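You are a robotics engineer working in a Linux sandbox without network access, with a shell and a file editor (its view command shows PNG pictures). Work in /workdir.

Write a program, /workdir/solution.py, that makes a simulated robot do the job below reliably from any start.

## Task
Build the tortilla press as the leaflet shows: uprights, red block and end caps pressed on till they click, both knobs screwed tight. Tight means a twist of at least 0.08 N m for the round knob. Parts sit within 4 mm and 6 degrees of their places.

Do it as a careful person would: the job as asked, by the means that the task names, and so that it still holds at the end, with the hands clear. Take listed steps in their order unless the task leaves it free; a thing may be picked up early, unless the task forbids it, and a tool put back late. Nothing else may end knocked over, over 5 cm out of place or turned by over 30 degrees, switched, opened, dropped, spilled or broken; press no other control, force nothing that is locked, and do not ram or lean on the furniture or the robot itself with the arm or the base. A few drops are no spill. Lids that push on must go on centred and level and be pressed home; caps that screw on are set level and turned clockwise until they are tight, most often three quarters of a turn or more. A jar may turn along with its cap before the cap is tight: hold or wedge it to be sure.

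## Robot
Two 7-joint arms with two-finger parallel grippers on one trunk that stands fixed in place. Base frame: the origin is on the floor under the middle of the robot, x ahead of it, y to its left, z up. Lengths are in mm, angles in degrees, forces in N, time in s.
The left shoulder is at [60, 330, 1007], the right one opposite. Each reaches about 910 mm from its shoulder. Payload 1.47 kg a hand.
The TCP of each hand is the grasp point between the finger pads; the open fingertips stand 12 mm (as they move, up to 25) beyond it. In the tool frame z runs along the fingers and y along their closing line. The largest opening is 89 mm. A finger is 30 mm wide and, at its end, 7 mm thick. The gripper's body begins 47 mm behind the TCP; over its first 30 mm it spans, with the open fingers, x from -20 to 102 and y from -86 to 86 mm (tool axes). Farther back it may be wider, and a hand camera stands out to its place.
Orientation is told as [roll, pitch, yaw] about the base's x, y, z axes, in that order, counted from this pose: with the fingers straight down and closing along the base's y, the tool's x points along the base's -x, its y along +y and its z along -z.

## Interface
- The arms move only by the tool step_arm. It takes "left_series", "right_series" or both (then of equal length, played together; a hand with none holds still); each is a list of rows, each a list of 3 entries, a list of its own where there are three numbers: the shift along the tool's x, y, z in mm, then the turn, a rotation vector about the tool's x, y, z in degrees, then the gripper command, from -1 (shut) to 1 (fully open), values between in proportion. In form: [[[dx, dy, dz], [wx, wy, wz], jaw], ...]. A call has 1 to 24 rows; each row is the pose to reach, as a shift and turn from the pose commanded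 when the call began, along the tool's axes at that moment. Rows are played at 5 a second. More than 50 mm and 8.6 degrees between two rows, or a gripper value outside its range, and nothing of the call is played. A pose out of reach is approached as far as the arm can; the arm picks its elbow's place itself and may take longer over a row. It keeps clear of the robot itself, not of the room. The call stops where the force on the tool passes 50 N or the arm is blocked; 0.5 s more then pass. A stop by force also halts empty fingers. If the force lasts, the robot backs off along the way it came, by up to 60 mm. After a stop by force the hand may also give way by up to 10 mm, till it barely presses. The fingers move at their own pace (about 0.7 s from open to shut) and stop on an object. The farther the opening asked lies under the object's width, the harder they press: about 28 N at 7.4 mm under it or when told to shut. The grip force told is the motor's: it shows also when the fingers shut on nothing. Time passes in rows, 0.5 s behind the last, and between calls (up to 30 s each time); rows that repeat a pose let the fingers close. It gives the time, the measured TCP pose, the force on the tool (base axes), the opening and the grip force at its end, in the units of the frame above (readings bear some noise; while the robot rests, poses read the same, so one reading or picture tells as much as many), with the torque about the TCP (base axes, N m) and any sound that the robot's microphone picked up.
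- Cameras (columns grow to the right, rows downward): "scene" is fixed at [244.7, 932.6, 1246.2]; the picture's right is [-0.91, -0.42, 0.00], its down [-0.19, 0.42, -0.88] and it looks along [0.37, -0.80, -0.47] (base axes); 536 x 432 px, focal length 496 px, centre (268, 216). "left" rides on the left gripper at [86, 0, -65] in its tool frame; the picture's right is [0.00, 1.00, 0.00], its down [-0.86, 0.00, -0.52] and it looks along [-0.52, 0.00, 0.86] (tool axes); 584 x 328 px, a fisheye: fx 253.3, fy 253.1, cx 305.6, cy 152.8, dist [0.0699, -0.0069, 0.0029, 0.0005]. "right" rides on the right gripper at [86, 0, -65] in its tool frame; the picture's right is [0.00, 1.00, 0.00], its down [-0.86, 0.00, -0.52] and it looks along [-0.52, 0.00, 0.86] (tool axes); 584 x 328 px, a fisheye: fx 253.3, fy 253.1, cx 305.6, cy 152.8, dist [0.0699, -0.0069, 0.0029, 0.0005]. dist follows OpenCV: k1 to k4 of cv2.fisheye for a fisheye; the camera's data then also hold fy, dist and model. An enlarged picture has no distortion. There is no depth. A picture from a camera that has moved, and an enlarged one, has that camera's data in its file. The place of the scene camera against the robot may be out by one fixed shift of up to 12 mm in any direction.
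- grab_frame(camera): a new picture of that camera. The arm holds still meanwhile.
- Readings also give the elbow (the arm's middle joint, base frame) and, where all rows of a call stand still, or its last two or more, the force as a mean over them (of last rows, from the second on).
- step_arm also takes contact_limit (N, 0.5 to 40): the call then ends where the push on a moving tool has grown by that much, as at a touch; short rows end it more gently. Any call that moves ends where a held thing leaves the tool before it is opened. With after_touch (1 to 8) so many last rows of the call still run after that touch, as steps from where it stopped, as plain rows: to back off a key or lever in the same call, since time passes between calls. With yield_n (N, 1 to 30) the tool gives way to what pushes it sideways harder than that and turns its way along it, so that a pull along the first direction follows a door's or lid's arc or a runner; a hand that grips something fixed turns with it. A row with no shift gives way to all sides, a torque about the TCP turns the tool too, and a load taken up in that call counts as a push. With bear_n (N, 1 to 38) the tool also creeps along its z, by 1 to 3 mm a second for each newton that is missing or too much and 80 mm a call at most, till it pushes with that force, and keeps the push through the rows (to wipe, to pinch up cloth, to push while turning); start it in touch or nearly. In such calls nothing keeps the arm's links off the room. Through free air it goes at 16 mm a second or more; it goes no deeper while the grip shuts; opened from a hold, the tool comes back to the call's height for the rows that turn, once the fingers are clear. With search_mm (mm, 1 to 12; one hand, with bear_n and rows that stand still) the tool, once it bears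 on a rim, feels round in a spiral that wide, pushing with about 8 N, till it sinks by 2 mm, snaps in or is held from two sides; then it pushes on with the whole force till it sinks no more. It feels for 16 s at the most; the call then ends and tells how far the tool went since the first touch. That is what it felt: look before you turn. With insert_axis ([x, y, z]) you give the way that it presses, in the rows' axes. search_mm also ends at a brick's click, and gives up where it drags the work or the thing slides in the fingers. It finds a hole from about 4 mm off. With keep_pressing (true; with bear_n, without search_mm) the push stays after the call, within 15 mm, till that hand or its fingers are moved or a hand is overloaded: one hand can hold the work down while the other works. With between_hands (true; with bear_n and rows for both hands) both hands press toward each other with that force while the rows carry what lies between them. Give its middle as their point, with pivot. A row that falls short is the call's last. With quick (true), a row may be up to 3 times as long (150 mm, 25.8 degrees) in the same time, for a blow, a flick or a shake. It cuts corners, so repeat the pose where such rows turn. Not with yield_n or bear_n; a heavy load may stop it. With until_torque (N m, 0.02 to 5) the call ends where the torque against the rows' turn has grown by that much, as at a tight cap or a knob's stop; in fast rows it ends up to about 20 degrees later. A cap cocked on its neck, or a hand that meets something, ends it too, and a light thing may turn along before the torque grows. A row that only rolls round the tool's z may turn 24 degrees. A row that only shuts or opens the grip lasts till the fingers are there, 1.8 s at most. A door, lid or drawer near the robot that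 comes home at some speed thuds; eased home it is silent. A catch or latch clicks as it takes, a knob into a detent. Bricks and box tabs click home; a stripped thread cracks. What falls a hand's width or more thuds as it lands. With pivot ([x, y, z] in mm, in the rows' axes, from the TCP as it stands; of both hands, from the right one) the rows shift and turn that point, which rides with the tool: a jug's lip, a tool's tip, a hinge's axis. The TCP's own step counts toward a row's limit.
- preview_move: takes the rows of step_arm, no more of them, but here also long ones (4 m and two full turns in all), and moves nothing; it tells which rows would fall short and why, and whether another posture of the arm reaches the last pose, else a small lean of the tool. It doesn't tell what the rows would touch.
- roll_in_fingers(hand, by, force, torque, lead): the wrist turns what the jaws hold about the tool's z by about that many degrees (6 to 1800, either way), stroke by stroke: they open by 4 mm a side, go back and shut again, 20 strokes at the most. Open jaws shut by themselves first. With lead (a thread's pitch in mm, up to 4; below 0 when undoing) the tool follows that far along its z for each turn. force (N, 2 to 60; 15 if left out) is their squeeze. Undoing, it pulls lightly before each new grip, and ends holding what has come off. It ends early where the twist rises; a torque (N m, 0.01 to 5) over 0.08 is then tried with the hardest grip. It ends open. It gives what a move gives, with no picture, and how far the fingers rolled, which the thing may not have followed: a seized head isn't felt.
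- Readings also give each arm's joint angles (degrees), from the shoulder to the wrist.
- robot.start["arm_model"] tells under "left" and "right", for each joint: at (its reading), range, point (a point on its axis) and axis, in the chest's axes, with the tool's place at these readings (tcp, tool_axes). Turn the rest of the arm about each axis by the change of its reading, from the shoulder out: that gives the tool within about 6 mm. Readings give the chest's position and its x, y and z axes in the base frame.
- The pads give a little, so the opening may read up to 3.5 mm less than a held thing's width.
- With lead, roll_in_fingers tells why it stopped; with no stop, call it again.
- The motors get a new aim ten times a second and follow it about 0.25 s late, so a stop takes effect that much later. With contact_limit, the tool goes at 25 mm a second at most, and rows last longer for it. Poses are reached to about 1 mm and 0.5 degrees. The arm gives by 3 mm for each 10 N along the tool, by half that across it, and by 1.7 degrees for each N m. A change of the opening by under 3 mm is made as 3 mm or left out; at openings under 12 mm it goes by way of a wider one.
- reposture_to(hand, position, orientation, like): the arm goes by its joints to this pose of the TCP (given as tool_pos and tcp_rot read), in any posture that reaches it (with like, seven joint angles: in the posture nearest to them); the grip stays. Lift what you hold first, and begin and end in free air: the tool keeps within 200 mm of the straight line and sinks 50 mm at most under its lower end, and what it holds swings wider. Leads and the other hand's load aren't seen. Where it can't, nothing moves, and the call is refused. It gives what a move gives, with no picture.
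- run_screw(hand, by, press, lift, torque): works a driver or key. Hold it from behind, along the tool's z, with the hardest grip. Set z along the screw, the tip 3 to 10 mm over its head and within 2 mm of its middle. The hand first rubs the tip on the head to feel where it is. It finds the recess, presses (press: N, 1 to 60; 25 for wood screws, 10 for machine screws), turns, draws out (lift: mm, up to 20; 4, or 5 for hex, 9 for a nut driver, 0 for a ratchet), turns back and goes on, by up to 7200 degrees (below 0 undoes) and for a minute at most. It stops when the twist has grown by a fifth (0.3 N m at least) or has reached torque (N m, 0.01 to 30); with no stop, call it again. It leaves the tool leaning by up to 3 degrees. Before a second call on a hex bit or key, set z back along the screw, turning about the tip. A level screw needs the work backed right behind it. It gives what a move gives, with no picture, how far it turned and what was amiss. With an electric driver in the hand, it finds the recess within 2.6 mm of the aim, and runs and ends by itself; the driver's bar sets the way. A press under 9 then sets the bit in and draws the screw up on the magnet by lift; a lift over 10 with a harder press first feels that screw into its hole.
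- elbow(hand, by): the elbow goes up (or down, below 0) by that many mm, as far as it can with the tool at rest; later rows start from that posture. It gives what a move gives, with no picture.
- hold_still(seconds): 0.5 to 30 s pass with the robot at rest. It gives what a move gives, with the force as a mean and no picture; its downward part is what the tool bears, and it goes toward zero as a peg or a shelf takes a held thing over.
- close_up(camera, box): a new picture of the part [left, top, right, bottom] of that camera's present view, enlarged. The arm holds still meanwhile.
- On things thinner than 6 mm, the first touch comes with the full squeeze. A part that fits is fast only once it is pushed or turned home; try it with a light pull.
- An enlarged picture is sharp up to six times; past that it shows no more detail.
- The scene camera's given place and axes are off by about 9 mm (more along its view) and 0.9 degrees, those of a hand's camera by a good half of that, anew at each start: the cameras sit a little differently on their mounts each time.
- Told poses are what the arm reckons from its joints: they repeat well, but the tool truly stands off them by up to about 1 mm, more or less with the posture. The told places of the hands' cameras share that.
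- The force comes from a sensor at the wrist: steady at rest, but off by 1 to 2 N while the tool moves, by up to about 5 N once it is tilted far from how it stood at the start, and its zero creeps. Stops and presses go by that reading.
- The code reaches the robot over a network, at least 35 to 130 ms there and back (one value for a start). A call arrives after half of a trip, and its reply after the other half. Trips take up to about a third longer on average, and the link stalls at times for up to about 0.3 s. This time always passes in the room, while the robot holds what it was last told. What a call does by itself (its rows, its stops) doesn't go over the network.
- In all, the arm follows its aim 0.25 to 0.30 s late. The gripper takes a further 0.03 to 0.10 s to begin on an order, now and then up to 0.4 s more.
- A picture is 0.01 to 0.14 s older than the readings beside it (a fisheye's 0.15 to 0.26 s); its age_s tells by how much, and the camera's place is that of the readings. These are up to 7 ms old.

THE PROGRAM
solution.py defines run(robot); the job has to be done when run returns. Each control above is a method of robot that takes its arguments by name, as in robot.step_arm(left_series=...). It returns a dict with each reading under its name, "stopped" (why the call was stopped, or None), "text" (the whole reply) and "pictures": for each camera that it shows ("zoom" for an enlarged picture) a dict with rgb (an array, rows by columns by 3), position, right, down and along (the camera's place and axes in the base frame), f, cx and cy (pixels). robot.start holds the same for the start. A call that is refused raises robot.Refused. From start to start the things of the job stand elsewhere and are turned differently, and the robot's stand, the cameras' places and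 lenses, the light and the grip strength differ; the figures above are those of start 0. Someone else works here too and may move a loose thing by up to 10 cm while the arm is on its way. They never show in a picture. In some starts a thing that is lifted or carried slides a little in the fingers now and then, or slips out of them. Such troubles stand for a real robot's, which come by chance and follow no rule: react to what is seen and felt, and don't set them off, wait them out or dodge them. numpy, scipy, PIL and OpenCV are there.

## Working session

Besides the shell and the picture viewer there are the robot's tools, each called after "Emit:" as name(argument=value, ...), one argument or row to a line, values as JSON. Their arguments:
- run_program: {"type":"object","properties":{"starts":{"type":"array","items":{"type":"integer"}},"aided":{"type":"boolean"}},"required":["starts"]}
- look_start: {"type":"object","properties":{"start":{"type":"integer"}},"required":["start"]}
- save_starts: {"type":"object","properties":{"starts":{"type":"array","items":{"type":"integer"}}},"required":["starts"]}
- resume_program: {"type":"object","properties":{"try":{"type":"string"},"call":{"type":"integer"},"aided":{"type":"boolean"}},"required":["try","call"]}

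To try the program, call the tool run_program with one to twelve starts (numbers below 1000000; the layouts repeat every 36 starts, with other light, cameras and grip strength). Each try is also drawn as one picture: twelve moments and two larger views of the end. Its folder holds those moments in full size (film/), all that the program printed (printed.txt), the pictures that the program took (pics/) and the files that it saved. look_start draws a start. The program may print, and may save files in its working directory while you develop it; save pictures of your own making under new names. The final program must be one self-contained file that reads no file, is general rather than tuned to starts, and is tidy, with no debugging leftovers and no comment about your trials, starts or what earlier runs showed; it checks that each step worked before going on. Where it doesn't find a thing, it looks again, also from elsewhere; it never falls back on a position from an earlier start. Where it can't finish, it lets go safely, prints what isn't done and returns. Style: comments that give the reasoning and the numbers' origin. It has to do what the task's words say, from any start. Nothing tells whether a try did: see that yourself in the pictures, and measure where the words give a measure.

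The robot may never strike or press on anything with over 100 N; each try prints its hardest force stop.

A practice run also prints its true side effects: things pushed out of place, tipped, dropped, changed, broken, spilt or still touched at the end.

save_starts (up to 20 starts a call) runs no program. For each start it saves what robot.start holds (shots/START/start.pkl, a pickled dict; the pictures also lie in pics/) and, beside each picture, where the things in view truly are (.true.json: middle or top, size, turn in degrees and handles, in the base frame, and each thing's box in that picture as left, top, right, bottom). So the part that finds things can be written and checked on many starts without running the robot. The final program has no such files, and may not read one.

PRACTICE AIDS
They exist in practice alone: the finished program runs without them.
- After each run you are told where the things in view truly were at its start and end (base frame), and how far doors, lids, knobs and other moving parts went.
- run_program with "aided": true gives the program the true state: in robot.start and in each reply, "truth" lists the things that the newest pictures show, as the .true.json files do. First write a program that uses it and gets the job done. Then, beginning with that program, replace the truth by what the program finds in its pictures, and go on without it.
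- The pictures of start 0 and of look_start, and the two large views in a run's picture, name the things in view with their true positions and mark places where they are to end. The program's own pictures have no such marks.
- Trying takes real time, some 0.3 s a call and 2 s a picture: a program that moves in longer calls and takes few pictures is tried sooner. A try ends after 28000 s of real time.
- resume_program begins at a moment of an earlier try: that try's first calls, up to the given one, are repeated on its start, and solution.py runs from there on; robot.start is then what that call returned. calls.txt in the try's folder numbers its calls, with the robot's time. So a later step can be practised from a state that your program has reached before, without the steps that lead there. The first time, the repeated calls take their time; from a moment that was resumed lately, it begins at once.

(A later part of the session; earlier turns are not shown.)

```bash
cd /workdir; cat src/k_job.py
```

```text
# ----------------------------------------------------------------------------
# The steps of the leaflet
# ----------------------------------------------------------------------------
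class Builder(Hands):
    def started(self, shape, seat):
        """A loose part of this shape that an earlier attempt has left on its way into the seat, or None."""
        if len(self.free) == 2:
            self.make_sure(shape)
            for thing in self.bench.loose(shape):
                if engaged(shape, inv(self.bench.press) @ thing.T, [seat]):
                    return thing
        return None

    def fetch(self, shape, hosts, seat, way, lean_limit, tip, radius):
        """Takes a part and lines it up before its seat on the hosts. way: how it goes in, in the press frame;
        tip: its point that leads. Returns the arm, the tool's pose at the seat, and the way's direction."""
        press = self.bench.press
        holding = [arm for arm in self.arms if arm.held]
        arm = holding[0] if holding else self.take(shape, Goal(press @ seat, press[:3, :3] @ way, lean_limit, tip))
        checkpoint(self.link, self.bench, "taken " + shape.name)  # DEBUG
        tool = self.line_up(arm, hosts, seat, way, lean_limit, tip, radius)
        return arm, tool, self.bench.press[:3, :3] @ unit(way)

    def mount(self, thing, seat):
        thing.seat, thing.T = seat, self.bench.press @ seat

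    def push_on(self, shape, seat):
        """Sets an upright or the block 11 mm into its hole, lets it drop the rest of the way, and presses it home."""
        hosts = self.bench.every(PLATE) if shape is BLOCK else self.bench.frame
        seat, (foot, top) = hosts[0].seat @ seat, np.sort(shape.corners[:, 2])[[0, -1]]
        thing = self.started(shape, seat)
        if not thing:
            arm, tool, way = self.fetch(shape, hosts, shifted(seat, (ENTRY[shape] - 11) * Z), -18 * Z, 55, foot * Z, 60)
            with self.way_out(arm):
                left = self.advance(arm, tool, way, (14.5, 12.5, 8, 0), 8)
                if left > 8:
                    left = self.feel_in(arm, tool, way)
                if left > 8:
                    raise Trouble(f"the {shape.name} does not go into its hole")
            thing = self.let_go(arm)
        thing.T = self.bench.press @ seat
        self.recheck()
        self.press_down(apply(seat, top * Z))
        if self.link.clicks == self.clicks:
            raise Trouble(f"the {shape.name} did not click")
        self.mount(thing, seat)

    def lay(self, shape, seat):
        """Lays the plate or the lever between its uprights. Caught on one, it turns in the fingers at 3 N."""
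        thing = self.started(shape, seat)
        if not thing:
            arm, tool, way = self.fetch(shape, self.bench.frame, seat, -39 * Z, 16, HINGES[shape], 100)
            with self.way_out(arm):
                for aside in (0, 1.3, -1.3, 2.6, -2.6):     # the uprights leave it 1 mm to either side
                    beside = shifted(tool, aside * self.bench.press[:3, 1])
                    arm.move(shifted(beside, -37 * way), 2)
                    left = self.advance(arm, beside, way, (34, 31, 28, 16, 6, 2.5, -3), 2)
                    if left < 24:
                        break
                if left > 6:
                    raise Trouble(f"the {shape.name} does not go between the uprights")
            thing = self.let_go(arm)
        self.mount(thing, seat)
        try:
            self.straighten(thing, 0.9)
        except Trouble:
            thing.seat = None
            raise

    def straighten(self, thing, play):
        """Sees to it that the plate or the lever lies within play mm of its hinge line and 1.5 mm of the middle line.
        Between their uprights both can swing by 3 degrees."""
        bench, shape = self.bench, thing.shape
        seat, hinge = SEATS[shape][0], HINGES[shape]
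        points = np.array([hinge, hinge * (-0.6, 0, 1)])
        for tries in range(4):
            self.measure([thing], apply(seat, hinge * (0.3, 0, 1)), 135, (-90, 90))
            errors = apply(thing.seat, points) - apply(seat, points)
            log("  errors", errors)  # DEBUG
            if abs(errors[0, 0]) < play + 0.2 * tries and abs(errors[1, 1]) < 1.5 + 0.3 * tries:
                return
            plan = plan_move(bench, self.free, [thing], Goal(bench.press @ seat, 0 * Z, 31), stops=False)
            if plan is None or tries == 3:
                break
            self.grasp(plan)
            shift = apply(bench.press, apply(seat, points)) - apply(bench.press, apply(thing.seat, points))
            swing = np.degrees((errors[1, 1] - errors[0, 1]) / (points[0, 0] - points[1, 0]))
            pivot = apply(thing.T, hinge)
            tool = pose(pivot + shift[0] * (1, 1, 0), turn(Z, swing)) @ pose(-pivot) @ plan.arm.pose
            self.nudge(plan.arm, tool)
            self.let_go(plan.arm)
            self.mount(thing, seat)
        raise Trouble(f"the {shape.name} does not lie straight")

    def pin(self, shape, seat):
        """Slides a pin through two uprights and what lies between them, halfway between their holes."""
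        bench, length = self.bench, shape.corners[:, 2].max()
        host, = bench.every(PLATE if shape is LONG_PIN else LEVER)
        thing, way = self.started(shape, seat), bench.press[:3, 1]
        if self.failures and not thing:
            self.straighten(host, 0.6)
        if thing:   # it is in the first hole already, so fingertips will do
            arm = self.free[int(thing.middle[1] < 0)]
            left = (apply(bench.press @ seat, 0 * Z) - thing.T[:3, 3]) @ way
            tool = shifted(self.pusher(arm, apply(thing.T, -16 * Z), way), left * way)
        else:
            aim = shifted(seat, 0.5 * (apply(host.seat, HINGES[host.shape]) - seat[:3, 3]) * X)
            arm, tool, way = self.fetch(shape, bench.frame, aim, (length + 7) * Y, 20, length * Z, 80)
            left = length
        stops = np.r_[left + 4, left + 1.5, np.arange(left - 4, 3, -9.5), -1]
        with self.way_out(arm):
            # Pushed at one end, the whole press slides at about 4 N. More takes the other hand behind it.
            left = self.advance(arm, tool, way, stops, 3, 3)
            if left > 3:
                arm.shift(-1.5 * way, 2)
                with self.backing(arm, apply(bench.press, (seat[0, 3], 85, -9)), way) as idle:
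                    for _ in range(3):
                        if left > 3 and not thing:
                            left = self.feel_in(arm, tool, way)
                            self.ease(idle)
                        if left > 3:
                            left = self.advance(arm, tool, way, stops[stops < left - 1], 9)
            if left > 3:
                raise Trouble(f"the {shape.name} does not go through")
        if thing:
            arm.move(shifted(arm.pose, -12 * way) @ pose((0, 0, -30)))
        self.mount(thing or self.let_go(arm), seat)

    def cap(self, shape, seat):
        """Presses a cap onto the end of its pin, while the other hand backs the pin's head."""
        bench = self.bench
        pin = min(bench.every(LONG_PIN, SHORT_PIN), key=lambda pin: gap(pin.seat, seat)[0])
        thing, way = self.started(shape, seat), -bench.press[:3, 1]
        if thing:   # it hangs on the pin already, so fingertips will do
            arm = self.arms[int(thing.middle[1] < 0)]
            tool = self.pusher(arm, apply(thing.T, 18 * Z), way)
            stops = (8, -3)
        else:
            arm, tool, way = self.fetch(shape, bench.frame, seat, -19 * Y, 20, 0 * Z, 45)
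            stops = (16, 13.5, 9, 4, -2)
        with self.way_out(arm), self.backing(arm, apply(pin.T, -16 * Z), way) as idle:
            checkpoint(self.link, self.bench, "backed")  # DEBUG
            left = self.advance(arm, tool, way, stops, 4)
            if left > 10 and not thing:
                left = self.feel_in(arm, tool, way)
            if left > 10:
                raise Trouble("the cap does not go onto its pin")
            self.squeeze(way, idle)
        if thing:
            arm.move(shifted(arm.pose, -12 * way) @ pose((0, 0, -30)))
        thing = thing or self.let_go(arm)
        if self.link.clicks == self.clicks:
            raise Trouble("the cap did not click")
        self.mount(thing, seat)

    def find_studs(self):
        """Measures the plate and the lever. Returns the knobs' seats on them, in the press frame."""
        hosts = self.bench.every(PLATE) + self.bench.every(LEVER)
        self.measure(hosts, vec(-10, 0, 45), 150, (-90, 90))
        return [host.seat @ inv(SEATS[host.shape][0]) @ seat for host, seat in zip(hosts, SEATS[KNOB])]

    def tighten(self, knob, stud, seat):
        """Screws a knob tight, and by it draws its stud sideways to the seat."""
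        aside = (seat - stud)[1, 3]
        self.screw(knob, (self.bench.press @ stud)[2, 3], aside * self.bench.press[:3, 1])
        self.mount(knob, shifted(stud, aside * Y))

    def knob(self, shape, seat):
        """Sets a knob on its stud and screws it tight."""
        upper = int(seat[2, 3] > 50)
        host, = self.bench.every(LEVER if upper else PLATE)
        stud = self.find_studs()[upper]
        thing = self.started(shape, stud)
        if not thing:
            arm, tool, way = self.fetch(shape, [host], shifted(stud, 6 * Z), -12 * Z, 32, 0 * Z, 45)
            tool = inject(self, tool)  # DEBUG
            with self.way_out(arm):
                # The stud's first 4 to 5 mm go in freely. A knob that sinks much farther has missed it.
                left = self.advance(arm, tool, way, (9, 6.5, 3, -4), 3)
                on = -2.5 < left < 3
                # Feeling round may turn it in the fingers, which feigns sinking. So a fresh line-up is tried first,
                # and the cameras have the last word.
                if left > 3 and self.failures and self.feel_in(arm, tool, way) < 3:
                    spot = arm.held.T[:3, 3]
                    with self.watching(arm, [host], arm.pose, spot, 45) as watched:
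                        frame = self.compare(arm, [host], spot, 45, arm.in_hand, watched)
                    on = engaged(shape, inv(frame) @ arm.held.T, [stud])
                    log("CHECK", on, pp(inv(frame @ stud) @ arm.held.T), arm.opening)  # DEBUG
                if not on:
                    raise Trouble("the knob does not go onto its stud")
            thing = self.let_go(arm)
            checkpoint(self.link, self.bench, "knob set")  # DEBUG
        self.tighten(thing, stud, seat)

    def square(self):
        """The plate and the lever can swing by some mm on their pins, and each may take the other along.
        So both are measured again, and drawn straight by their knobs."""
        knobs = sorted(self.bench.every(KNOB), key=lambda knob: knob.seat[2, 3])
        for tries in range(6):
            crooked = []
            for knob, stud, seat in zip(knobs, self.find_studs(), SEATS[KNOB]):
                self.mount(knob, stud)
                log("  stud off", (stud - seat)[:3, 3])  # DEBUG
                if abs((stud - seat)[1, 3]) > 1.6 + 0.25 * tries:   # the task allows 4 mm
                    crooked.append((knob, stud, seat))
            if not crooked:
                return
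            self.tighten(*crooked[0])
        raise Trouble("they keep swinging aside")

    def look_round(self):
        self.bench.things.clear()
        self.find_base()
        left, right = (self.calibrate(arm) for arm in self.arms)
        if max(gap(left, right)) > 5:
            for arm in self.arms:
                arm.mount_error = np.eye(4)
            raise Trouble("the two cameras do not agree on the base")
        self.bench.press = nudged(left, difference(right, left) / 2)
        self.bench.table = self.bench.press[2, 3] - BASE_HEIGHT
        self.survey()
        for shape in KIT:   # a part that is taken to lie elsewhere might be run into, or have another laid on it
            with contextlib.suppress(Trouble):
                self.make_sure(shape)

    def steps(self):
        """What is to be done, in the leaflet's order: a name and a function for each step."""
        yield "finding the kit", self.look_round
        yield "setting the base straight", functools.partial(slide_base, self)
        names = {CAP: ("the short pin's cap", "the long pin's cap"), KNOB: ("the plate's knob", "the lever's knob")}
        order = ((CHEEK, self.push_on), (POST, self.push_on), (PLATE, self.lay), (LONG_PIN, self.pin),
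                 (BLOCK, self.push_on), (LEVER, self.lay), (SHORT_PIN, self.pin), (CAP, self.cap), (KNOB, self.knob))
        for shape, step in order:
            usual = [f"the {which}{shape.name}" for which in (("first ", "second ") if KIT[shape] > 1 else ("",))]
            for name, seat in zip(names.get(shape, usual), SEATS[shape]):
                yield name, functools.partial(step, shape, seat)
        yield "setting plate and lever straight", self.square

    def attempt(self, name, step):
        """Does a step, and tells whether it worked. After a failure it looks at the press anew;
        after each three, a held part is laid down and taken again."""
        self.watched, self.clicks = [], self.link.clicks
        for self.failures in range(9):
            try:
                self.recheck()
                for arm in self.arms:
                    if arm.held and self.failures and self.failures % 3 == 0:
                        self.lay_aside(arm)
                step()
                return True
            except Exception as trouble:    # whatever went wrong, the hands have to be looked after
                print(f"{name}: {trouble}")
                log("TROUBLE", name, trouble if isinstance(trouble, Trouble) else traceback.format_exc(limit=-3))  # DEBUG
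                stop_on_trouble()  # DEBUG
                self.shoved = bool(self.bench.every(*KIT))
                for arm in self.arms:
                    arm.busy = False
        return False

    def leave(self):
        """Puts down what is still held, and takes both hands clear."""
        for arm in self.arms:
            with contextlib.suppress(Trouble):
                if arm.held:
                    self.lay_aside(arm)
            with contextlib.suppress(Trouble):
                if arm.held:    # then on whatever is under it
                    arm.shift((self.bench.table - arm.pose[2, 3]) * Z, 3, contact_limit=3)
                    self.let_go(arm)
            with contextlib.suppress(Trouble):
                if self.bench.things:
                    park(self.bench, arm)


def run(robot):
    builder = Builder(Link(robot), Bench())
    steps = list(builder.steps())
    builder, steps = resumed(builder, steps)  # DEBUG
    while steps and builder.attempt(*steps[0]):
        checkpoint(builder.link, builder.bench, steps[0][0].replace("'", ""))  # DEBUG
        steps.pop(0)
    builder.leave()
    print("Not done: " + ", ".join(name for name, _ in steps) if steps else "The press is built.")
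```

```bash
cd /workdir; cat src/i_hands.py | sed -n 1,340p
```

```text
# ----------------------------------------------------------------------------
# Looking about
# ----------------------------------------------------------------------------
class Eyes:
    """Looks for things with the hands' cameras, and keeps the bench up to date."""

    def __init__(self, link, bench):
        self.link, self.bench, self.arms = link, bench, link.arms
        self.centre = None      # where the base was found; the kit is laid out round it
        # Of the present step: from where it has been watched, how often it has failed, and the clicks before it.
        self.watched, self.failures, self.clicks = [], 0, 0
        self.shoved = False     # whether the press may have moved since it was last measured

    @property
    def free(self):
        return [arm for arm in self.arms if not arm.held and not arm.busy]

    def go(self, arm, T, then=None):
        """Travels to T, with the other hand out of the way unless it is at work."""
        other = arm.other
        near = min(np.linalg.norm((other.pose - P)[:2, 3]) for P in (T, arm.pose, (T + arm.pose) / 2))
        if near < 420 and not other.busy:
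            try:
                park(self.bench, other)
            except Trouble:     # this hand may be what is in its way
                park(self.bench, arm)
                park(self.bench, other)
        travel(self.bench, arm, T, then)

    def viewpoint(self, arm, point, distance, bearing=None, slant=25):
        """A tool pose from which the camera sees a point from that far, slant degrees off the vertical,
        and if it can, from the given bearing; else from farther and lower. Returns its cost too."""
        best = (np.inf, None)
        for farther in (0, 60, 130, 210):
            options = []
            for twist, tilt in itertools.product(range(0, 360, 15), (-30, -15, 0, 15, 30)):
                # The camera sees from 5 to 42 degrees off the fingers' line, with the picture's middle at 31.
                R, wanted = turn(Z, twist) @ turn(Y, -tilt) @ DOWN, max(slant, min(slant + farther / 8, 55))
                slope = np.clip(wanted, tilt + 5, tilt + 42)
                eye = point + (distance + farther) * turn(Z, twist) @ turn(Y, -slope) @ Z
                cost = abs(slope - wanted) / 8 + ((slope - tilt - 25) / 20) ** 2
                cost += gap(pose(rotation=R), arm.pose)[1] / 180
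                if bearing is not None:
                    cost += (wrap(twist + 180 - bearing) / 30) ** 2
                options.append((cost + farther / 20, pose(eye - R @ CAMERA_MOUNT[:3, 3], R)))
            tools = np.array([T for _, T in options])
            costs = vec(*(cost for cost, _ in options)) + arm_cost(arm, tools)
            costs[self.bench.hand_room(arm, tools, FULL_OPENING) < 15] = np.inf
            best = min(best, (costs.min(), tools[costs.argmin()]), key=lambda option: option[0])
            if best[0] < 5 + farther / 20:
                break
        return best

    def look_from(self, arm, point, radius, distance, bearing=None, slant=25):
        cost, T = self.viewpoint(arm, point, distance, bearing, slant)
        if not np.isfinite(cost):
            raise Trouble(f"the {arm.side} camera cannot get a view")
        arm.asked_opening = FULL_OPENING
        self.go(arm, T)
        return arm.look(point, radius)

    def look_at(self, point, radius, distance, bearing=None, slant=25):
        """The same, with the free hand that is better placed."""
        def cost(arm):
            return self.viewpoint(arm, point, distance, bearing, slant)[0] + gap(arm.pose, pose(point))[0] / 250

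        return self.look_from(min(self.free, key=cost), point, radius, distance, bearing, slant)

    def find_base(self):
        """Looks from where the hands stand, and if need be from other places at that height."""
        for shift in ((0, 0), (60, -120), (-40, 240), (100, -120)):
            results = []
            for arm in self.arms:
                if any(shift):
                    arm.move(arm.within_reach(shifted(arm.pose, (shift[0], arm.sign * shift[1], 0))))
                results.append(base_in(arm.look(apply(arm.pose @ CAMERA_MOUNT, 300 * Z), 270)))
            quality, T = best_of(results)
            if quality > 0.55:
                base = Thing(BASE, pose(T[:3, 3], turn(Z, heading(T[:3, 0]))))
                base.seat, self.centre, self.bench.table = np.eye(4), T[:3, 3], T[2, 3] - BASE_HEIGHT
                self.bench.things.append(base)
                return
        raise Trouble("the base is nowhere to be seen")

    def calibrate(self, arm):
        """Finds how the camera truly sits on the hand, from views of the base with the hand turned and tilted.
        Returns the base's pose."""
        bench, middle = self.bench, self.bench.press[:3, 3]
        toward = heading(arm.shoulder - middle)
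        views, near = [], []
        for distance, bearing, slant in ((320, 50, 20), (270, 70, 60), (300, 140, 25), (320, 215, 0)):
            views.append(self.look_from(arm, middle, 175, distance, toward + arm.sign * bearing, slant))
            if bearing < 90:    # facing away from the robot, the black fingers have something light behind them
                near.append(arm.look(arm.pose[:3, 3], 68))
                near[-1].hands = []
        score, T, error = mount_from(views, near, bench.press)
        arm.mount_error = arm.mount_error @ error
        log("calibrate", arm.side, pp(T), score, np.round(difference(arm.mount_error, np.eye(4)), 2).tolist())  # DEBUG
        if score < 0.5:
            raise Trouble(f"the {arm.side} camera's pictures of the base do not agree")
        bench.press = T
        white = np.median([sample(view.blurred(3), view.project(T[None, None, :3, 3]))[0, 0] for view in views], 0)
        arm.white = white / white.mean()
        return T

    def scan(self, spots, slant=0):
        """A chart from pictures of these spots on the table, 480 mm wide each."""
        spots = np.array([(x, y, self.bench.table + 10) for x, y in spots])
        views = [self.look_at(spot, 240, 340, 0 if slant == 0 else 180, slant) for spot in spots]
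        return Chart(views, spots.min(0) - 240, spots.max(0) + (330, 240, 0), self.bench.table + 20)

    def survey(self):
        """Finds the kit and what else stands about. The parts lie up to 530 mm to either side of the base."""
        ring = ((-70, 220), (-70, 440), (130, 440), (130, 220))
        chart = self.scan([self.centre[:2] + (x, side * y) for side in (1, -1) for x, y in ring])
        find_furniture(self.bench, chart)
        for shape, count in KIT.items():
            search(self.bench, chart, shape, count, self.bench.table + vec(0, 5, 10))
        find_clutter(self.bench, chart)
        overlay("survey a", chart.views[:4], [(t.shape, t.T) for t in self.bench.things])  # DEBUG
        overlay("survey b", chart.views[4:], [(t.shape, t.T) for t in self.bench.things])  # DEBUG

    def floors(self, near):
        """The heights that a part may lie on there: table, board, half on each, base and plate."""
        on_press = np.linalg.norm(near[:2] - self.bench.press[:2, 3]) < 300
        return self.bench.table + vec(0, 5, 10, BASE_HEIGHT, BASE_HEIGHT + 14)[:5 if on_press else 3]

    def inspect(self, thing):
        """Looks at a thing from near by, from as many sides as it takes to be sure how it lies."""
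        shape, views, quality = thing.shape, [], 0
        middle = np.r_[thing.middle[:2], min(thing.middle[2], self.bench.table + 60)]
        reach = shape.radius + 30
        for bearing in (215, 140, 285, 70, 0):
            views.append(self.look_at(middle, reach, 130 + 0.9 * shape.radius, bearing, 38))
            if len(views) < 2:
                continue
            chart = Chart(views, middle - reach, middle + reach, middle[2])
            results = [settle(self.bench, thing, thing.T, views)]
            results += candidates(self.bench, chart, thing, 1, self.floors(middle))
            quality, T = best_of(results)
            # Only its hole tells one end of an upright or a cap from the other.
            spots = np.concatenate([shape.seen_spots(apply(inv(T), view.camera[:3, 3])) for view in views])
            told = shape not in (CHEEK, POST, CAP) or COLOURS.index("hole") in spots[:, 3]
            if (quality > SURE and told) or (quality < LIKELY and len(views) > 2):
                break
        log("inspect", shape.name, len(views), quality, pp(T), gap(T, thing.T))  # DEBUG
        overlay("inspect " + shape.name, views, [(shape, T)], 0.5)  # DEBUG
        if quality > LIKELY + 0.05:
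            thing.T, thing.sure = T, True

    def hunt(self, shape, near):
        """Searches for a missing part round a place, then all over the table from other places than before."""
        areas = [[near[:2] + (x, y) for x, y in ((-40, 70), (60, -70))]] if near is not None else []
        areas += [[self.centre[:2] + (x, y) for y in ys for x in (-110, 110)]
                  for ys in ((-110, 110), (330, 560), (-330, -560))]
        count = len(self.bench.every(shape))
        for slant, spots in itertools.product((0, 25), areas):
            with contextlib.suppress(Trouble):  # the first area may be out of the cameras' reach
                search(self.bench, self.scan(spots, slant), shape, KIT[shape] - count, self.floors(np.mean(spots, 0)))
            if len(self.bench.every(shape)) > count:
                return
        self.bench.phantoms.clear()
        raise Trouble(f"a {shape.name} is nowhere to be seen")

    def make_sure(self, shape):
        """Sees to it that all loose parts of a shape are known, and how they lie."""
        bench = self.bench
        for _ in range(8):
            doubtful = [thing for thing in bench.loose(shape) if not thing.sure]
            if doubtful:
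                self.inspect(doubtful[0])
                if not doubtful[0].sure:
                    bench.dismiss(doubtful[0])
                    self.hunt(shape, doubtful[0].middle)
            elif len(bench.every(shape)) < KIT[shape]:
                self.hunt(shape, None)
            else:
                return
        raise Trouble(f"a {shape.name} cannot be made out")

    def group(self, things, spread):
        """Mounted things as one body, in the press frame."""
        level = pose(self.bench.press[:3, 3], turn(Z, heading(self.bench.press[:3, 0])))
        members = [(thing.shape, thing.seat) for thing in things]
        return Body(members, level, spread, self.bench.screens(things, level[:3, 3]))

    def fit_press(self, views):
        """Measures where the press stands, as this camera sees it from here. Tells whether it was seen.
        A fit has a reach of about 5 mm, so a poor one is begun anew from places round about."""
        tries = []
        for x, y in sorted(itertools.product((0, -8, 8), repeat=2), key=np.linalg.norm):
            frame = self.group(self.bench.frame, (3, 3, 1.5, 0.2, 0.2, 1.5))
            frame.T = frame.start = frame.T @ pose((x, y, 0))
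            fit_all([frame], views, (6, 3, 1.5))
            tries.append((frame.score, frame.T))
            if frame.score > 0.6:
                break
        score, T = best_of(tries)
        log("  press", difference(T, self.bench.press), score, len(tries))  # DEBUG
        if score > 0.42:
            self.bench.press = T
        return score > 0.42

    def find_press(self):
        """Searches for the press round its last place, in case it has been moved."""
        bench = self.bench
        yaw, members = heading(bench.press[:3, 0]), [(thing.shape, thing.seat) for thing in bench.mounted]
        for slant, aside in ((0, 60), (25, 130)):
            chart = self.scan([bench.press[:2, 3] + (0, y) for y in (aside, -aside)], slant)
            guesses = chart.guesses(BASE, Z, [bench.table], 4, (yaw - 60, yaw + 60), members)
            fits = [fit(members, T, chart.views, (5, 5, 1, 0.2, 0.2, 3), (8, 4, 2))
                    for _, T in guesses + [(0, bench.press)]]
            score, T = best_of(fits)
            log("find press", score, difference(T, bench.press), [g[0] for g in guesses], [f[0] for f in fits])  # DEBUG
            overlay("find press", chart.views, [(s, T @ p) for s, p in members])  # DEBUG
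            if score > 0.45:
                bench.press = T
                return
        raise Trouble("the base is nowhere to be seen")


# ----------------------------------------------------------------------------
# Picking up, putting down and pressing
# ----------------------------------------------------------------------------
GIVE, SIDE_GIVE = 0.4, 0.15     # mm by which an arm gives for each N, along a push and across it
ROLL_OPENING = 39.0     # between two strokes on a knob
KNOB_HOLD = 23.5        # the fingertips' height over a knob's foot; its head reaches from 19 to 32 mm


class Hands(Eyes):
    def grasp(self, plan):
        arm, thing = plan.arm, plan.thing
        back = pose((0, 0, -APPROACH))
        size = thing.shape.radius + 20
        # Two looks on the way in, a good 30 degrees apart, fix its place to some tenths of a mm.
        ready = thing.T @ plan.tool @ back
        arm.asked_opening = FULL_OPENING
        aside = [arm.within_reach(shifted(ready @ pose((x, 0, -20)), 65 * Z)) for x in (-60, -30, 0)]
        room = np.minimum(self.bench.hand_room(arm, np.array(aside), FULL_OPENING), 20)
        self.go(arm, aside[np.argmax(room)], thing.T @ plan.tool)
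        views = [arm.look(thing.middle, size)]
        arm.asked_opening = plan.opening
        travel(self.bench, arm, ready)
        views.append(arm.look(thing.middle, size))
        quality, T = judge(self.bench, thing, thing.T, views, (3, 3, 2, 3, 3, 3), (5, 2.5, 1.5))
        # Highlights on rounded edges feign a tilt of some degrees, so lying flat is given the benefit of the doubt.
        up = max(thing.shape.rests, key=lambda up: T[2, :3] @ up)
        if angle(T[:3, :3] @ up, Z) < 9:
            level = pose(np.r_[T[:2, 3], thing.T[2, 3]], aligning(T[:3, :3] @ up, Z) @ T[:3, :3])
            flat = judge(self.bench, thing, level, views, (2, 2, 0.3, 0.1, 0.1, 2), (4, 2.5, 1.5))
            log("  flat", flat[0], quality, difference(T, flat[1]))  # DEBUG
            quality, T = flat if flat[0] > quality - 0.04 else (quality, T)
        log("  pick fit", quality, difference(T, thing.T))  # DEBUG
        overlay("pick " + thing.shape.name, views, [(thing.shape, T)], 0.6)  # DEBUG
        if quality < LIKELY or gap(T, thing.T)[0] > 6:
            raise Trouble(f"the {thing.shape.name} is not where it was")
        thing.T = T
        tool = T @ plan.tool
        arm.follow(line_poses(arm.pose, tool @ pose((0, 0, -14)), 12))
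        if arm.move(tool, 3, contact_limit=7):
            log("  touched at", difference(arm.pose, tool), arm.force)  # DEBUG
            if gap(arm.pose, tool)[0] > 4:
                arm.move(tool @ back)
                raise Trouble(f"the fingers met something on the way to the {thing.shape.name}")
            arm.shift(1.5 * Z)
        there = arm.pose
        arm.grip(0)
        log("  grip", arm.opening, plan.width, difference(there, tool))  # DEBUG
        if not -4.5 < arm.opening - plan.width < 2:
            arm.grip(plan.opening)
            arm.move(tool @ back)
            raise Trouble(f"the fingers did not close on the {thing.shape.name}")
        # The pads centre and square the part; along them it stays where it lay.
        miss = (inv(tool) @ there)[:3, 3] * (1, 0, 1)
        arm.held, arm.in_hand, arm.width = thing, shifted(plan.in_hand, -miss), arm.opening
        arm.taken_from = T

    def let_go(self, arm):
        thing, arm.held = arm.held, None
        thing.sure = False
        arm.grip(arm.width + RELEASE_PLAY + 1.5)
        arm.move(arm.pose @ pose((0, 0, -APPROACH)), 12)
        return thing

    def best_twin(self, arm, goal):
        """Of the poses in which the held part looks the same at its goal, the one that suits the hand."""
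        twins = np.array(arm.held.shape.twins)
        slack = Goal(goal.T, goal.way_in, goal.lean_limit + 15, goal.watch)
        costs = slack.costs(self.bench, arm, arm.held, (twins @ inv(arm.in_hand))[None], [arm.width])[0]
        tools = goal.T @ twins @ inv(arm.in_hand)
        turning = [gap(T, arm.pose)[1] / 200 for T in tools]
        return twins[np.argmin(np.minimum(costs, 50 + np.minimum(arm_cost(arm, tools), 50)) + turning)]

    def put_down(self, arm, goal):
        T = goal.T @ self.best_twin(arm, goal)
        tool = T @ inv(arm.in_hand)
        self.go(arm, shifted(tool, 25 * Z), tool)
        if not arm.move(shifted(tool, 4 * Z), 2, contact_limit=3):
            arm.move(shifted(tool, -4 * Z), 0.7, contact_limit=2.5)
        log("  put down", difference(arm.pose, tool), arm.force)  # DEBUG
        self.let_go(arm).T = T

    def lay_aside(self, arm):
        """Puts the held part down on a free spot, whichever way up suits the hand. Large parts,
        and those that have to be taken just as they lay on their board, go back where they came from."""
        bench, shape = self.bench, arm.held.shape
        from_press = engaged(shape, inv(bench.press) @ arm.taken_from)
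        if shape in (PLATE, LEVER, LONG_PIN, SHORT_PIN, CAP) and not from_press:
            return self.put_down(arm, Goal(arm.taken_from))
        tools = (np.array(shape.twins) @ inv(arm.in_hand))[None]
        places = [Goal(place.T, lean_limit=LEAN_LIMIT + 10) for place in stopovers(bench, arm.held)]
        self.put_down(arm, min(places, key=lambda place: place.costs(bench, arm, arm.held, tools, [arm.width]).min()))

    def shove(self, arm, thing, tool, shift, T):
        """Pushes a thing along with shut fingertips. It weighs under 1 N, so 4 N mean that something is in the way."""
        arm.asked_opening, thing.sure = 0, False
        log("push", thing.shape.name, pp(tool), shift, pp(thing.T), pp(T))  # DEBUG
        self.go(arm, shifted(tool, 25 * Z), shifted(tool, shift))
        if not arm.move(tool, 3, contact_limit=4) and not arm.shift(shift, 4, contact_limit=4):
            thing.T = T
        log("  pushed", difference(arm.pose, shifted(tool, shift)))  # DEBUG
        arm.follow([shifted(arm.pose, up * Z - 4 * unit(shift)) for up in (2, 15, 40)])

    def take(self, shape, goal):
        """Gets a part of this shape into a hand, so that it can go to the goal. Returns the arm."""
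        shun = []
        for tries in range(12):
            self.make_sure(shape)
            things = self.bench.loose(shape)
            # One that has been left askew at the goal would be knocked off by its twin.
            things = [thing for thing in things if gap(thing.T, goal.T)[0] < 2 * shape.radius + 15] or things
            plan = plan_move(self.bench, self.arms, things, goal, shun)
            plan = force_end_grip(self, plan, shape, things, goal)  # DEBUG
            # Where a push does not bring a part into reach, or nearly, a skewed grip has the first try.
            outlook, push = (np.inf, None) if plan or tries > 8 else plan_push(self.bench, self.arms, things)
            if plan is None and outlook > 103:
                plan = plan_move(self.bench, self.arms, things, goal, shun, skews=SKEWS)
            if plan is None and push:
```

```bash
cd /workdir; cat src/i_hands.py | sed -n 340,680p
```

```text
            if plan is None and push:
                self.shove(*push)
                continue
            if plan is None:
                for thing in things:
                    self.bench.dismiss(thing)
                raise Trouble(f"no hand can take the {shape.name}")
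            log("plan", shape.name, plan.arm.side, plan.cost, pp(plan.thing.T @ plan.tool), plan.opening, plan.goal is goal or pp(plan.goal.T))  # DEBUG
            try:
                self.grasp(plan)
                plan.arm.follow([shifted(plan.arm.pose, up * Z) for up in (6, 12, 24, 45)])
                if plan.goal is goal:
                    return plan.arm
                self.put_down(plan.arm, plan.goal)
            except Trouble as trouble:
                log("TROUBLE", trouble)  # DEBUG
                if plan.arm.held:
                    raise
                shun.append(plan.thing.T @ plan.tool)
            plan.thing.sure = False
        raise Trouble(f"the {shape.name} cannot be taken as needed")

    def held_body(self, arm, slide=(0, 0, 0)):
        """The held part as a body. It can slide along the pads and turn on them: x, z and the angle."""
        pads = pose((0, 0, tip_reach(arm.width) - 8))
        T = arm.pose @ pads @ pose((slide[0], 0, slide[1]), turn(Y, slide[2]))
        return Body([(arm.held.shape, inv(pads) @ arm.in_hand)], T, (2, 0.5, 2, 0.6, 3, 0.6),
                    self.bench.screens([arm.held], T[:3, 3]), T[:3, :3])

    def watch(self, arm, hosts, tool, spot, radius):
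        """Takes the other hand to where its camera best adds to what this hand's own will see of the held part
        and the hosts, with the tool at a pose. Sides that have been tried for this seat count less.
        Tells whether there was such a place."""
        bodies = [self.held_body(arm), self.group(hosts, (1, 1, 1, 1, 1, 1))]
        bodies[0].T = tool @ inv(arm.pose) @ bodies[0].T
        bodies[1].screens = self.bench.screens(hosts + [arm.held], spot) + [(arm.held.shape, tool @ arm.in_hand)]

        def knowledge(eye, whole):
            hand = (hand_shape(arm.width, whole), tool)
            return np.linalg.inv(sum(body.doubt(eye, hand, spot, radius) for body in bodies))

        own, options = np.eye(6) / 9 + knowledge(apply(tool, CAMERA_MOUNT[:3, 3]), False), []
        distance = 200 + radius
        for bearing, slant in itertools.product(range(0, 360, 20), (50, 68)):
            cost, T = self.viewpoint(arm.other, spot, distance, bearing, slant)
            if cost < 16:
                doubt = np.diag(np.linalg.inv(own + knowledge(apply(T, CAMERA_MOUNT[:3, 3]), True)))
                error = np.sqrt(doubt[:3].sum() + 0.15 * doubt[3:].sum())
                tried = sum(np.linalg.norm(T[:3, 3] - place) < 110 for place in self.watched)
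                options.append((error + 0.03 * cost + 0.3 * tried, T))
        arm.other.asked_opening = FULL_OPENING
        for cost, T in sorted(options, key=lambda option: option[0])[:8:2]:
            log("  watch", cost, pp(T), np.sqrt(np.diag(np.linalg.inv(own))))  # DEBUG
            self.watched.append(T[:3, 3])
            with contextlib.suppress(Trouble):
                self.go(arm.other, T)
                return True
        log("  no watch")  # DEBUG
        return False

    def compare(self, arm, hosts, spot, radius, gripped, watched):
        """Measures the held part and the hosts together, in pictures from both hands that show both, so that the
        errors of cameras and arms cancel. gripped: how the part sat at first. Returns the hosts' press frame."""
        bench, shape = self.bench, arm.held.shape
        aside, own = [arm.other.look(spot, radius)] if watched else [], [arm.look(spot, radius)]
        arm.in_hand = gripped
        tries = [self.held_body(arm, slide) for slide in itertools.product((0, -7, 7), (0, 7), (0, -12, 12))]
        for body in tries:
            fit_all([body], aside or own, (6, 3, 1.5))
        slid, part = max(tries, key=lambda body: body.score), self.held_body(arm)
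        log("  slid", tries[0].score, slid.score, difference(slid.T, part.T))  # DEBUG
        part.T = tries[0].T
        if slid.score > tries[0].score + 0.08:
            part.T = part.start = slid.T
        host = self.group(hosts, (1.2, 1.2, 1.2, 0.2, 0.2, 0.4) if hosts == bench.frame else (2, 2, 1.2, 0.5, 0.5, 2))
        fit_all([part, host], aside + own, (5, 2.5, 1.2), each_shaky(aside, 1.3))
        in_hand = inv(arm.pose) @ part.T @ part.members[0][1]
        log("  compare", difference(in_hand, gripped), part.score, "host", difference(host.T, host.start), host.score)  # DEBUG
        overlay("compare " + shape.name, aside + own, [(s, body.T @ p) for body in (part, host) for s, p in body.members])  # DEBUG
        if host.score < 0.35:
            raise Trouble("the press is not where it was")
        if part.score < 0.35:
            raise Trouble(f"the {shape.name} does not sit in the fingers as it should")
        arm.in_hand, arm.held.T = in_hand, arm.pose @ in_hand
        return host.T

    @contextlib.contextmanager
    def watching(self, arm, hosts, tool, spot, radius):
        """Meanwhile the other hand's camera watches, if there is a place for it. Gives whether there is."""
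        arm.busy = True
        try:
            yield self.watch(arm, hosts, tool, spot, radius)
        finally:    # the hand that came last leaves first
            park(self.bench, arm.other)
            arm.busy = False

    def line_up(self, arm, hosts, seat, way, lean_limit, tip, radius):
        """Brings the held part to the start of its way in. Returns the tool's pose for the part at its seat."""
        frame, gripped = self.bench.press, arm.in_hand
        seat = seat @ self.best_twin(arm, Goal(frame @ seat, frame[:3, :3] @ way, lean_limit, tip))
        spot = apply(frame, apply(seat, tip) - way + 4 * unit(way))

        def tool(back=0):
            return frame @ shifted(seat, -back * way) @ inv(arm.in_hand)

        # It is first checked from 45 mm higher, where neither a slide nor a moved press does harm.
        above = arm.within_reach(shifted(tool(1), 45 * Z))
        self.go(arm, above, tool())
        if arm.pinned and not self.failures:    # it could hardly make up for what the cameras will find
            unwind(self.bench, arm, above)
            travel(self.bench, arm, above, tool())
        with self.watching(arm, hosts, tool(1), spot, radius) as watched:
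            frame = self.compare(arm, hosts, spot + 25 * Z, radius + 25, gripped, watched)
            for _ in range(3):
                before = tool()
                travel(self.bench, arm, tool(1), tool())
                frame = self.compare(arm, hosts, spot, radius, gripped, watched)
                if max(gap(tool(), before)) < 2:
                    break
        return tool()

    def advance(self, arm, tool, way, stops, limit, jolt=0):
        """Goes toward a tool pose along a unit vector, halting so many mm short of it, till the push has grown by
        limit, or by jolt more while it moves. The arm is off by about 0.5 mm anew after each move,
        so only half of each error is put right. Returns how many mm are left."""
        idle = arm.force
        for short in stops:
            error = difference(arm.pose, tool)
            error[:3] -= (error[:3] @ way) * way
            # While the tool moves, the sensor is off by up to 2 N.
            stopped = arm.move(nudged(shifted(tool, -short * way), error / 2), 1.2, contact_limit=max(limit + jolt, 3))
            log("   advance", short, inv(pose(rotation=self.bench.press[:3, :3]))[:3, :3] @ difference(arm.pose, tool)[:3], difference(arm.pose, tool)[3:], arm.force - idle, bool(stopped))  # DEBUG
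            if stopped or (idle - arm.force) @ way > limit:
                break
            if np.linalg.norm(np.cross(arm.pose[:3, 3] - tool[:3, 3], way)) > 3:
                raise Trouble(f"the {arm.side} arm cannot keep to its line")
        return (tool[:3, 3] - arm.pose[:3, 3]) @ way

    def feel_in(self, arm, tool, way):
        """Gets the held part off the rim on which it has landed. A steady push mostly does it; else it feels round
        for the hole, which may drag the press by some mm. Returns how many mm are left."""
        start = arm.pose
        for search in ({}, {"search_mm": 3}):
            if (arm.pose - start)[:3, 3] @ way < 2.5:
                arm.stay(2, bear_n=9, insert_axis=(arm.pose[:3, :3].T @ way).tolist(), **search)
                log("   feel in", search, self.link.last["stopped"], difference(arm.pose, tool), arm.force)  # DEBUG
                self.shoved |= bool(search)
                arm.check_hold()
        return (tool[:3, 3] - arm.pose[:3, 3]) @ way

    @contextlib.contextmanager
    def way_out(self, arm):
        """If what is done in here goes wrong, the hand goes back the way it came.
        A part that sticks is left where it is, or it would drag the press along."""
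        start, idle = arm.pose, arm.force
        try:
            yield
        except Trouble:
            self.ease({arm: idle})
            back = unit((start - arm.pose)[:3, 3])
            for T in line_poses(arm.pose, start, 9):
                arm.move(T, 4)
                if arm.held and (idle - arm.force) @ back > 3 + 5 * back[2]:
                    self.ease({arm: idle})
                    self.let_go(arm)
                    break
            raise

    def step(self, hands, shifts):
        """Shifts the hands together. The second row lets the forces settle."""
        self.link.call("step_arm", **{hand.side + "_series": hand.rows([shifted(hand.pose, shift)] * 2)
                                      for hand, shift in zip(hands, shifts)})

    def ease(self, idle):
        """Takes the load off the hands; idle holds the force that each reads when free.
        Two hands have to ease off together, or the one would shove the press."""
        for _ in range(8):
            forces = np.array([hand.force - free for hand, free in idle.items()])
            if np.linalg.norm(forces, axis=1).max() > 3:
                self.step(idle, 1.3 * SIDE_GIVE * forces)
                log("   ease", [hand.force - free for hand, free in idle.items()])  # DEBUG

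    def press_down(self, top):
        """Presses with shut fingertips on a point of the press, given in its frame, till there is a click."""
        bench = self.bench
        tools = np.array([bench.press @ pose(top + tip_reach(0) * Z, hand_rotation(twist)) for twist in (0, 180)])
        costs = [np.minimum(arm_cost(arm, tools), 99) + [max(gap(T, arm.pose)) / 100 for T in tools]
                 for arm in self.arms]
        a, k = np.unravel_index(np.argmin(costs), (2, 2))
        arm, tool = self.arms[a], tools[k]
        arm.asked_opening = 0
        self.go(arm, shifted(tool, 30 * Z), tool)
        idle = {arm: arm.force}
        with self.way_out(arm):
            if self.advance(arm, tool, -Z, (14, -4), 4) < 20 and self.link.clicks == self.clicks:
                self.squeeze(-Z, idle)
        arm.shift(35 * Z)

    def pusher(self, arm, point, way):
        """Takes shut fingertips near a point, to push it along a level way. Returns the tool's pose at the touch."""
        bench, tools, back = self.bench, [], pose((0, 0, -110))
        for twist, bearing, tilt in itertools.product(range(0, 360, 30), range(-75, 76, 15), (15, 25, 35, 45, 55)):
            R = hand_rotation(twist, tilt * np.cross(turn(Z, bearing) @ way, Z))
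            ahead = R.T @ way
            # The tips are 30 x 14 mm. A corner of them touches, or the whole of an edge that lies square to the way.
            touch = np.r_[(15, 7) * np.tanh(6 * ahead[:2]), tip_reach(0)]
            depth = np.abs(ahead[:2]) @ (15, 7) - ahead[:2] @ touch[:2]
            tools.append(pose(point - R @ touch - depth * way, R))
        tools = np.array(tools)
        near = pose(-14 * way) @ tools
        apart = np.minimum(*(bench.hand_room(arm, stack, 0, bench.things) for stack in (tools, near @ back)))
        costs = arm_cost(arm, tools) + arm_cost(arm, near @ back) / 2 + 0.3 / np.maximum(tools[:, :3, 2] @ way, 0.01)
        costs += np.where((bench.hand_room(arm, near, 0) > 8) & (apart > 5), 50 / np.maximum(apart, 1), np.inf)
        arm.asked_opening = 0
        for k in np.argsort(costs)[:30:5]:
            log("  pusher", costs[k], pp(tools[k]), apart[k])  # DEBUG
            with contextlib.suppress(Trouble):
                if np.isfinite(costs[k]):
                    # It comes along its fingers: straight above, the other arm's wrist may be in the way.
                    self.go(arm, near[k] @ back, tools[k])
                    travel(bench, arm, near[k])
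                    return tools[k]
        raise Trouble(f"the {arm.side} hand cannot get there to push")

    @contextlib.contextmanager
    def backing(self, arm, point, way):
        """Meanwhile the other hand's fingertips hold a point of the press against this hand's push along a way.
        Gives the forces that the hands read when free."""
        other, arm.busy, self.shoved = arm.other, True, True
        tool = self.pusher(other, point, -way)
        idle = {arm: arm.force, other: other.force}
        try:
            self.advance(other, tool, -way, (7, -3), 2.5)
            yield idle
        finally:
            self.ease(idle)
            other.follow([shifted(other.pose, 14 * way) @ pose((0, 0, -back)) for back in (0, 40, 80)])
            arm.busy = False

    def squeeze(self, way, idle):
        """Pushes along a way in small steps till there is a click. idle: for the hand that pushes,
        and for one that holds against it, the force that it reads when free. Under load an arm strays aside,
        which would cock the part and shove the press, so each step yields to the sideways force."""
        ways = np.array([way, -way][:len(idle)])
        for _ in range(26):
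            forces = np.array([hand.force - free for hand, free in idle.items()])
            push, *holds = pushes = -(forces * ways).sum(1)
            log("   squeeze", forces, [hand.pose[:3, 3] for hand in idle], self.link.clicks - self.clicks)  # DEBUG
            if self.link.clicks > self.clicks or push > 40:      # push fits take up to about 35 N
                break
            # Holding with 2 N more keeps a pin's head on its upright.
            lengths = vec(1.5, *(np.clip(GIVE * (push + 2 - hold) + 1.5 * (push > 3), -2, 3) for hold in holds))
            self.step(idle, lengths[:, None] * ways + np.clip(SIDE_GIVE * (forces + pushes[:, None] * ways), -1.2, 1.2))
        self.ease(idle)

    def stroke(self, arm, knob, place):
        """The longest run of tool poses at a place, clockwise 3 degrees apart, in which the parted fingers have room.
        Between the lever and the post, the plate's knob leaves them about 40 degrees."""
        tools = np.array([pose(place, hand_rotation(twist)) for twist in range(720, 0, -3)])
        free = (self.bench.hand_room(arm, tools, ROLL_OPENING + 2, [knob]) > 0) & (np.abs(arm.posture(tools)[1]) < 150)
        runs = [np.arange(k, k + np.argmin(np.r_[free[k:k + 57], False])) for k in range(120)]
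        return tools[min(runs, key=lambda run: arm_cost(arm, tools[run]).max(initial=0) - len(run) / 4)]

    def screw(self, knob, floor, shift):
        """Screws a knob down to a floor, stroke by stroke, draws it aside by shift and tightens it once more.
        Its thread takes 6 turns of 1 mm. The twist is about twice the 0.08 N m that the task asks for."""
        def place():
            return np.r_[knob.T[:2, 3], floor + KNOB_HOLD + tip_reach(30)]

        strokes = {arm: self.stroke(arm, knob, place()) for arm in self.arms}
        arm = min(self.arms, key=lambda arm: arm_cost(arm, strokes[arm]).max(initial=0) - len(strokes[arm]) / 4)
        stroke = strokes[arm]
        log("  stroke", arm.side, len(stroke), [len(s) for s in strokes.values()])  # DEBUG
        if len(stroke) < 6:
            raise Trouble("there is no room to turn the knob")
        arm.asked_opening = ROLL_OPENING
        self.go(arm, shifted(stroke[0], 42 * Z), stroke[-1])
        views = [arm.look(knob.middle, 40)]
        arm.move(shifted(stroke[0], 22 * Z))
        views.append(arm.look(knob.middle, 40))
        upright = pose(np.r_[knob.T[:2, 3], floor + 3])
        score, knob.T = fit(alone(KNOB), upright, views, (2, 2, 3, 0.3, 0.3, 0.1), (6, 3, 1.5))
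        log("  knob", score, difference(knob.T, upright))  # DEBUG
        overlay("screw", views, [(KNOB, knob.T)], 0.6)  # DEBUG
        if score < 0.45:
            raise Trouble("the knob is not on its stud")
        stroke = pose(place() - stroke[0, :3, 3]) @ stroke
        height, by, rolled, stops = np.clip(knob.T[2, 3] - floor, 0, 6), 3 * (len(stroke) - 1), 0, 0
        try:
            while stops < 2:
                if rolled > 3400 or arm.move(shifted(stroke[0], max(height - rolled / 360, 0) * Z), 6, contact_limit=8):
                    raise Trouble("the knob does not get tight")
                if stops:
                    arm.grip(0)
                    self.nudge(arm, shifted(arm.pose, shift))
                    stroke, shift, arm.asked_opening = pose(shift) @ stroke, 0 * Z, ROLL_OPENING
                reply = self.link.call("roll_in_fingers", hand=arm.side, by=by, torque=0.15, lead=1)
                rolled += max(reply["fingers rolled"], 15)
                stops = stops + 1 if "twist" in (reply["stopped"] or "") else 0
                log("   rolled", rolled, reply["stopped"], arm.force)  # DEBUG
        finally:
            arm.shift(45 * Z, 12)

    def nudge(self, arm, tool):
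        """Makes a short move exactly; each try ends up to 0.7 mm off its aim."""
        for _ in range(4):
            if np.linalg.norm((arm.pose - tool)[:2, 3]) > 0.4:
                arm.move(tool, 1, contact_limit=12)
                log("   nudge", difference(arm.pose, tool), arm.force)  # DEBUG

    def measure(self, things, spot, radius, bearings):
        """Looks at the press from the given sides of it, and measures how it stands and how the things lie on it."""
        bench = self.bench
        for lost in (False, True):
            if lost:
                self.find_press()
            point, yaw = apply(bench.press, spot), heading(bench.press[:3, 0])
            views = [self.look_at(point, radius, 120 + radius, yaw + bearing, 30) for bearing in bearings]
            if self.fit_press(views):
                break
        bodies = [self.group(bench.frame, (1, 1, 1, 0.2, 0.2, 0.4))]
        for thing in things:    # each may have swung about its hinge
            hinge = pose(apply(thing.seat, HINGES[thing.shape]))
            tries = [Body([(thing.shape, inv(hinge) @ thing.seat)], bench.press @ hinge @ pose(rotation=turn(Z, yaw)),
                          (2, 1.5, 0.7, 0.4, 0.5, 1.5), bench.screens([thing], thing.middle)) for yaw in (0, -2, 2)]
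            fit_all(tries, views, (5, 2.5, 1.5))
            bodies.append(max(tries, key=lambda body: body.score))
        fit_all(bodies, views, (2.5, 1.2), each_shaky(views))
        overlay("measure", views, [(s, body.T @ p) for body in bodies for s, p in body.members])  # DEBUG
        for thing, body in zip(things, bodies[1:]):
            log("  measure", thing.shape.name, body.score, pp(inv(SEATS[thing.shape][0]) @ inv(bodies[0].T) @ body.T @ body.members[0][1]), bodies[0].score)  # DEBUG
            if body.score < 0.35:
                raise Trouble(f"the {thing.shape.name} is not where it was put")
            thing.seat = inv(bodies[0].T) @ body.T @ body.members[0][1]
        bench.press, self.shoved = bodies[0].T, False

    def recheck(self):
        if self.shoved:
            self.measure([], 0 * Z, 170, (-90,))
```

```bash
cd /workdir; ls runs/042_start94 | head -30; ls runs/042_start94 | wc -l; grep -n "rolled\|CHECK\|TROUBLE" runs/042_start94/log.txt | cut -c1-220 | tail -60
```

```text
calls.txt
calls_log.txt
cp_0234_finding_the_kit.json
cp_0256_setting_the_base_straight.json
cp_0275_taken_cheek.json
cp_0312_the_first_cheek.json
cp_0325_taken_cheek.json
cp_0367_the_second_cheek.json
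cp_0380_taken_post.json
cp_0422_the_first_post.json
cp_0467_taken_post.json
cp_0524_the_second_post.json
cp_0536_taken_plate.json
cp_0577_the_plate.json
cp_0591_taken_long_pin.json
cp_0624_the_long_pin.json
cp_0638_taken_block.json
cp_0679_the_block.json
cp_0695_taken_lever.json
cp_0731_the_lever.json
cp_0743_taken_short_pin.json
cp_0771_the_short_pin.json
cp_0783_taken_cap.json
cp_0807_backed.json
cp_0824_the_short_pins_cap.json
cp_0845_taken_cap.json
cp_0868_backed.json
cp_0897_the_long_pins_cap.json
cp_0929_taken_knob.json
cp_0974_taken_knob.json
186
422:TROUBLE the plate's knob the left arm cannot keep to its line
448:CHECK False [-6.5 -2.9 -0.4][12.4 -4.3 175.9] 29.60
449:TROUBLE the plate's knob the knob does not go onto its stud
475:CHECK True [0.2 -0.1 6.2][0.7 1.3 -167] 29.60
479:   rolled 123.00 None [0.1 -0.6 -0.5]
480:   rolled 246.00 None [-0.1 -0.6 -0.6]
481:   rolled 369.00 None [-0.2 -0.7 -0.6]
482:   rolled 492.00 None [-0.2 -0.5 -0.6]
483:   rolled 615.00 None [-0.4 -0.7 -0.6]
484:   rolled 738.00 None [-0.3 -0.6 -0.6]
485:   rolled 861.00 None [-0.3 -0.7 -0.6]
486:   rolled 984.00 None [-0.3 -0.6 -0.4]
487:   rolled 1107.00 None [-0.1 -0.5 -0.4]
488:   rolled 1230.00 None [-0.4 -0.6 -0.5]
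489:   rolled 1353.00 None [-0.3 -0.5 -0.4]
490:   rolled 1476.00 None [-0.3 -0.7 -0.4]
491:   rolled 1599.00 None [-0.4 -0.5 -0.5]
492:   rolled 1722.00 None [-0.4 -0.6 -0.4]
493:   rolled 1845.00 None [-0.5 -0.4 -0.5]
494:   rolled 1968.00 None [-0.3 -0.6 -0.5]
495:   rolled 2091.00 None [-0.4 -0.6 -0.3]
496:   rolled 2154.00 the twist at the wrist rose to the torque asked for [-0.3 -0.7 -0.5]
501:   rolled 2169.00 the twist at the wrist rose to the torque asked for [-0.6 -0.7 -0.6]
522:TROUBLE the lever's knob the knob does not go onto its stud
545:CHECK True [0.4 -0.7 6.2][0.6 2 -89.7] 29.60
549:   rolled 168.00 None [-0.2 -0.6 -0.3]
550:   rolled 336.00 None [-0.3 -0.4 -0.2]
551:   rolled 504.00 None [-0.2 -0.4 -0.2]
552:   rolled 672.00 None [2.2 1.1 -0.6]
553:TROUBLE the lever's knob the knob does not get tight
621:TROUBLE the lever's knob a knob cannot be made out
662:TROUBLE the lever's knob a knob is nowhere to be seen
734:TROUBLE the lever's knob a knob is nowhere to be seen
799:TROUBLE the lever's knob a knob is nowhere to be seen
868:TROUBLE the lever's knob a knob is nowhere to be seen
933:TROUBLE the lever's knob a knob cannot be made out
956:TROUBLE the lever's knob a knob is nowhere to be seen
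```

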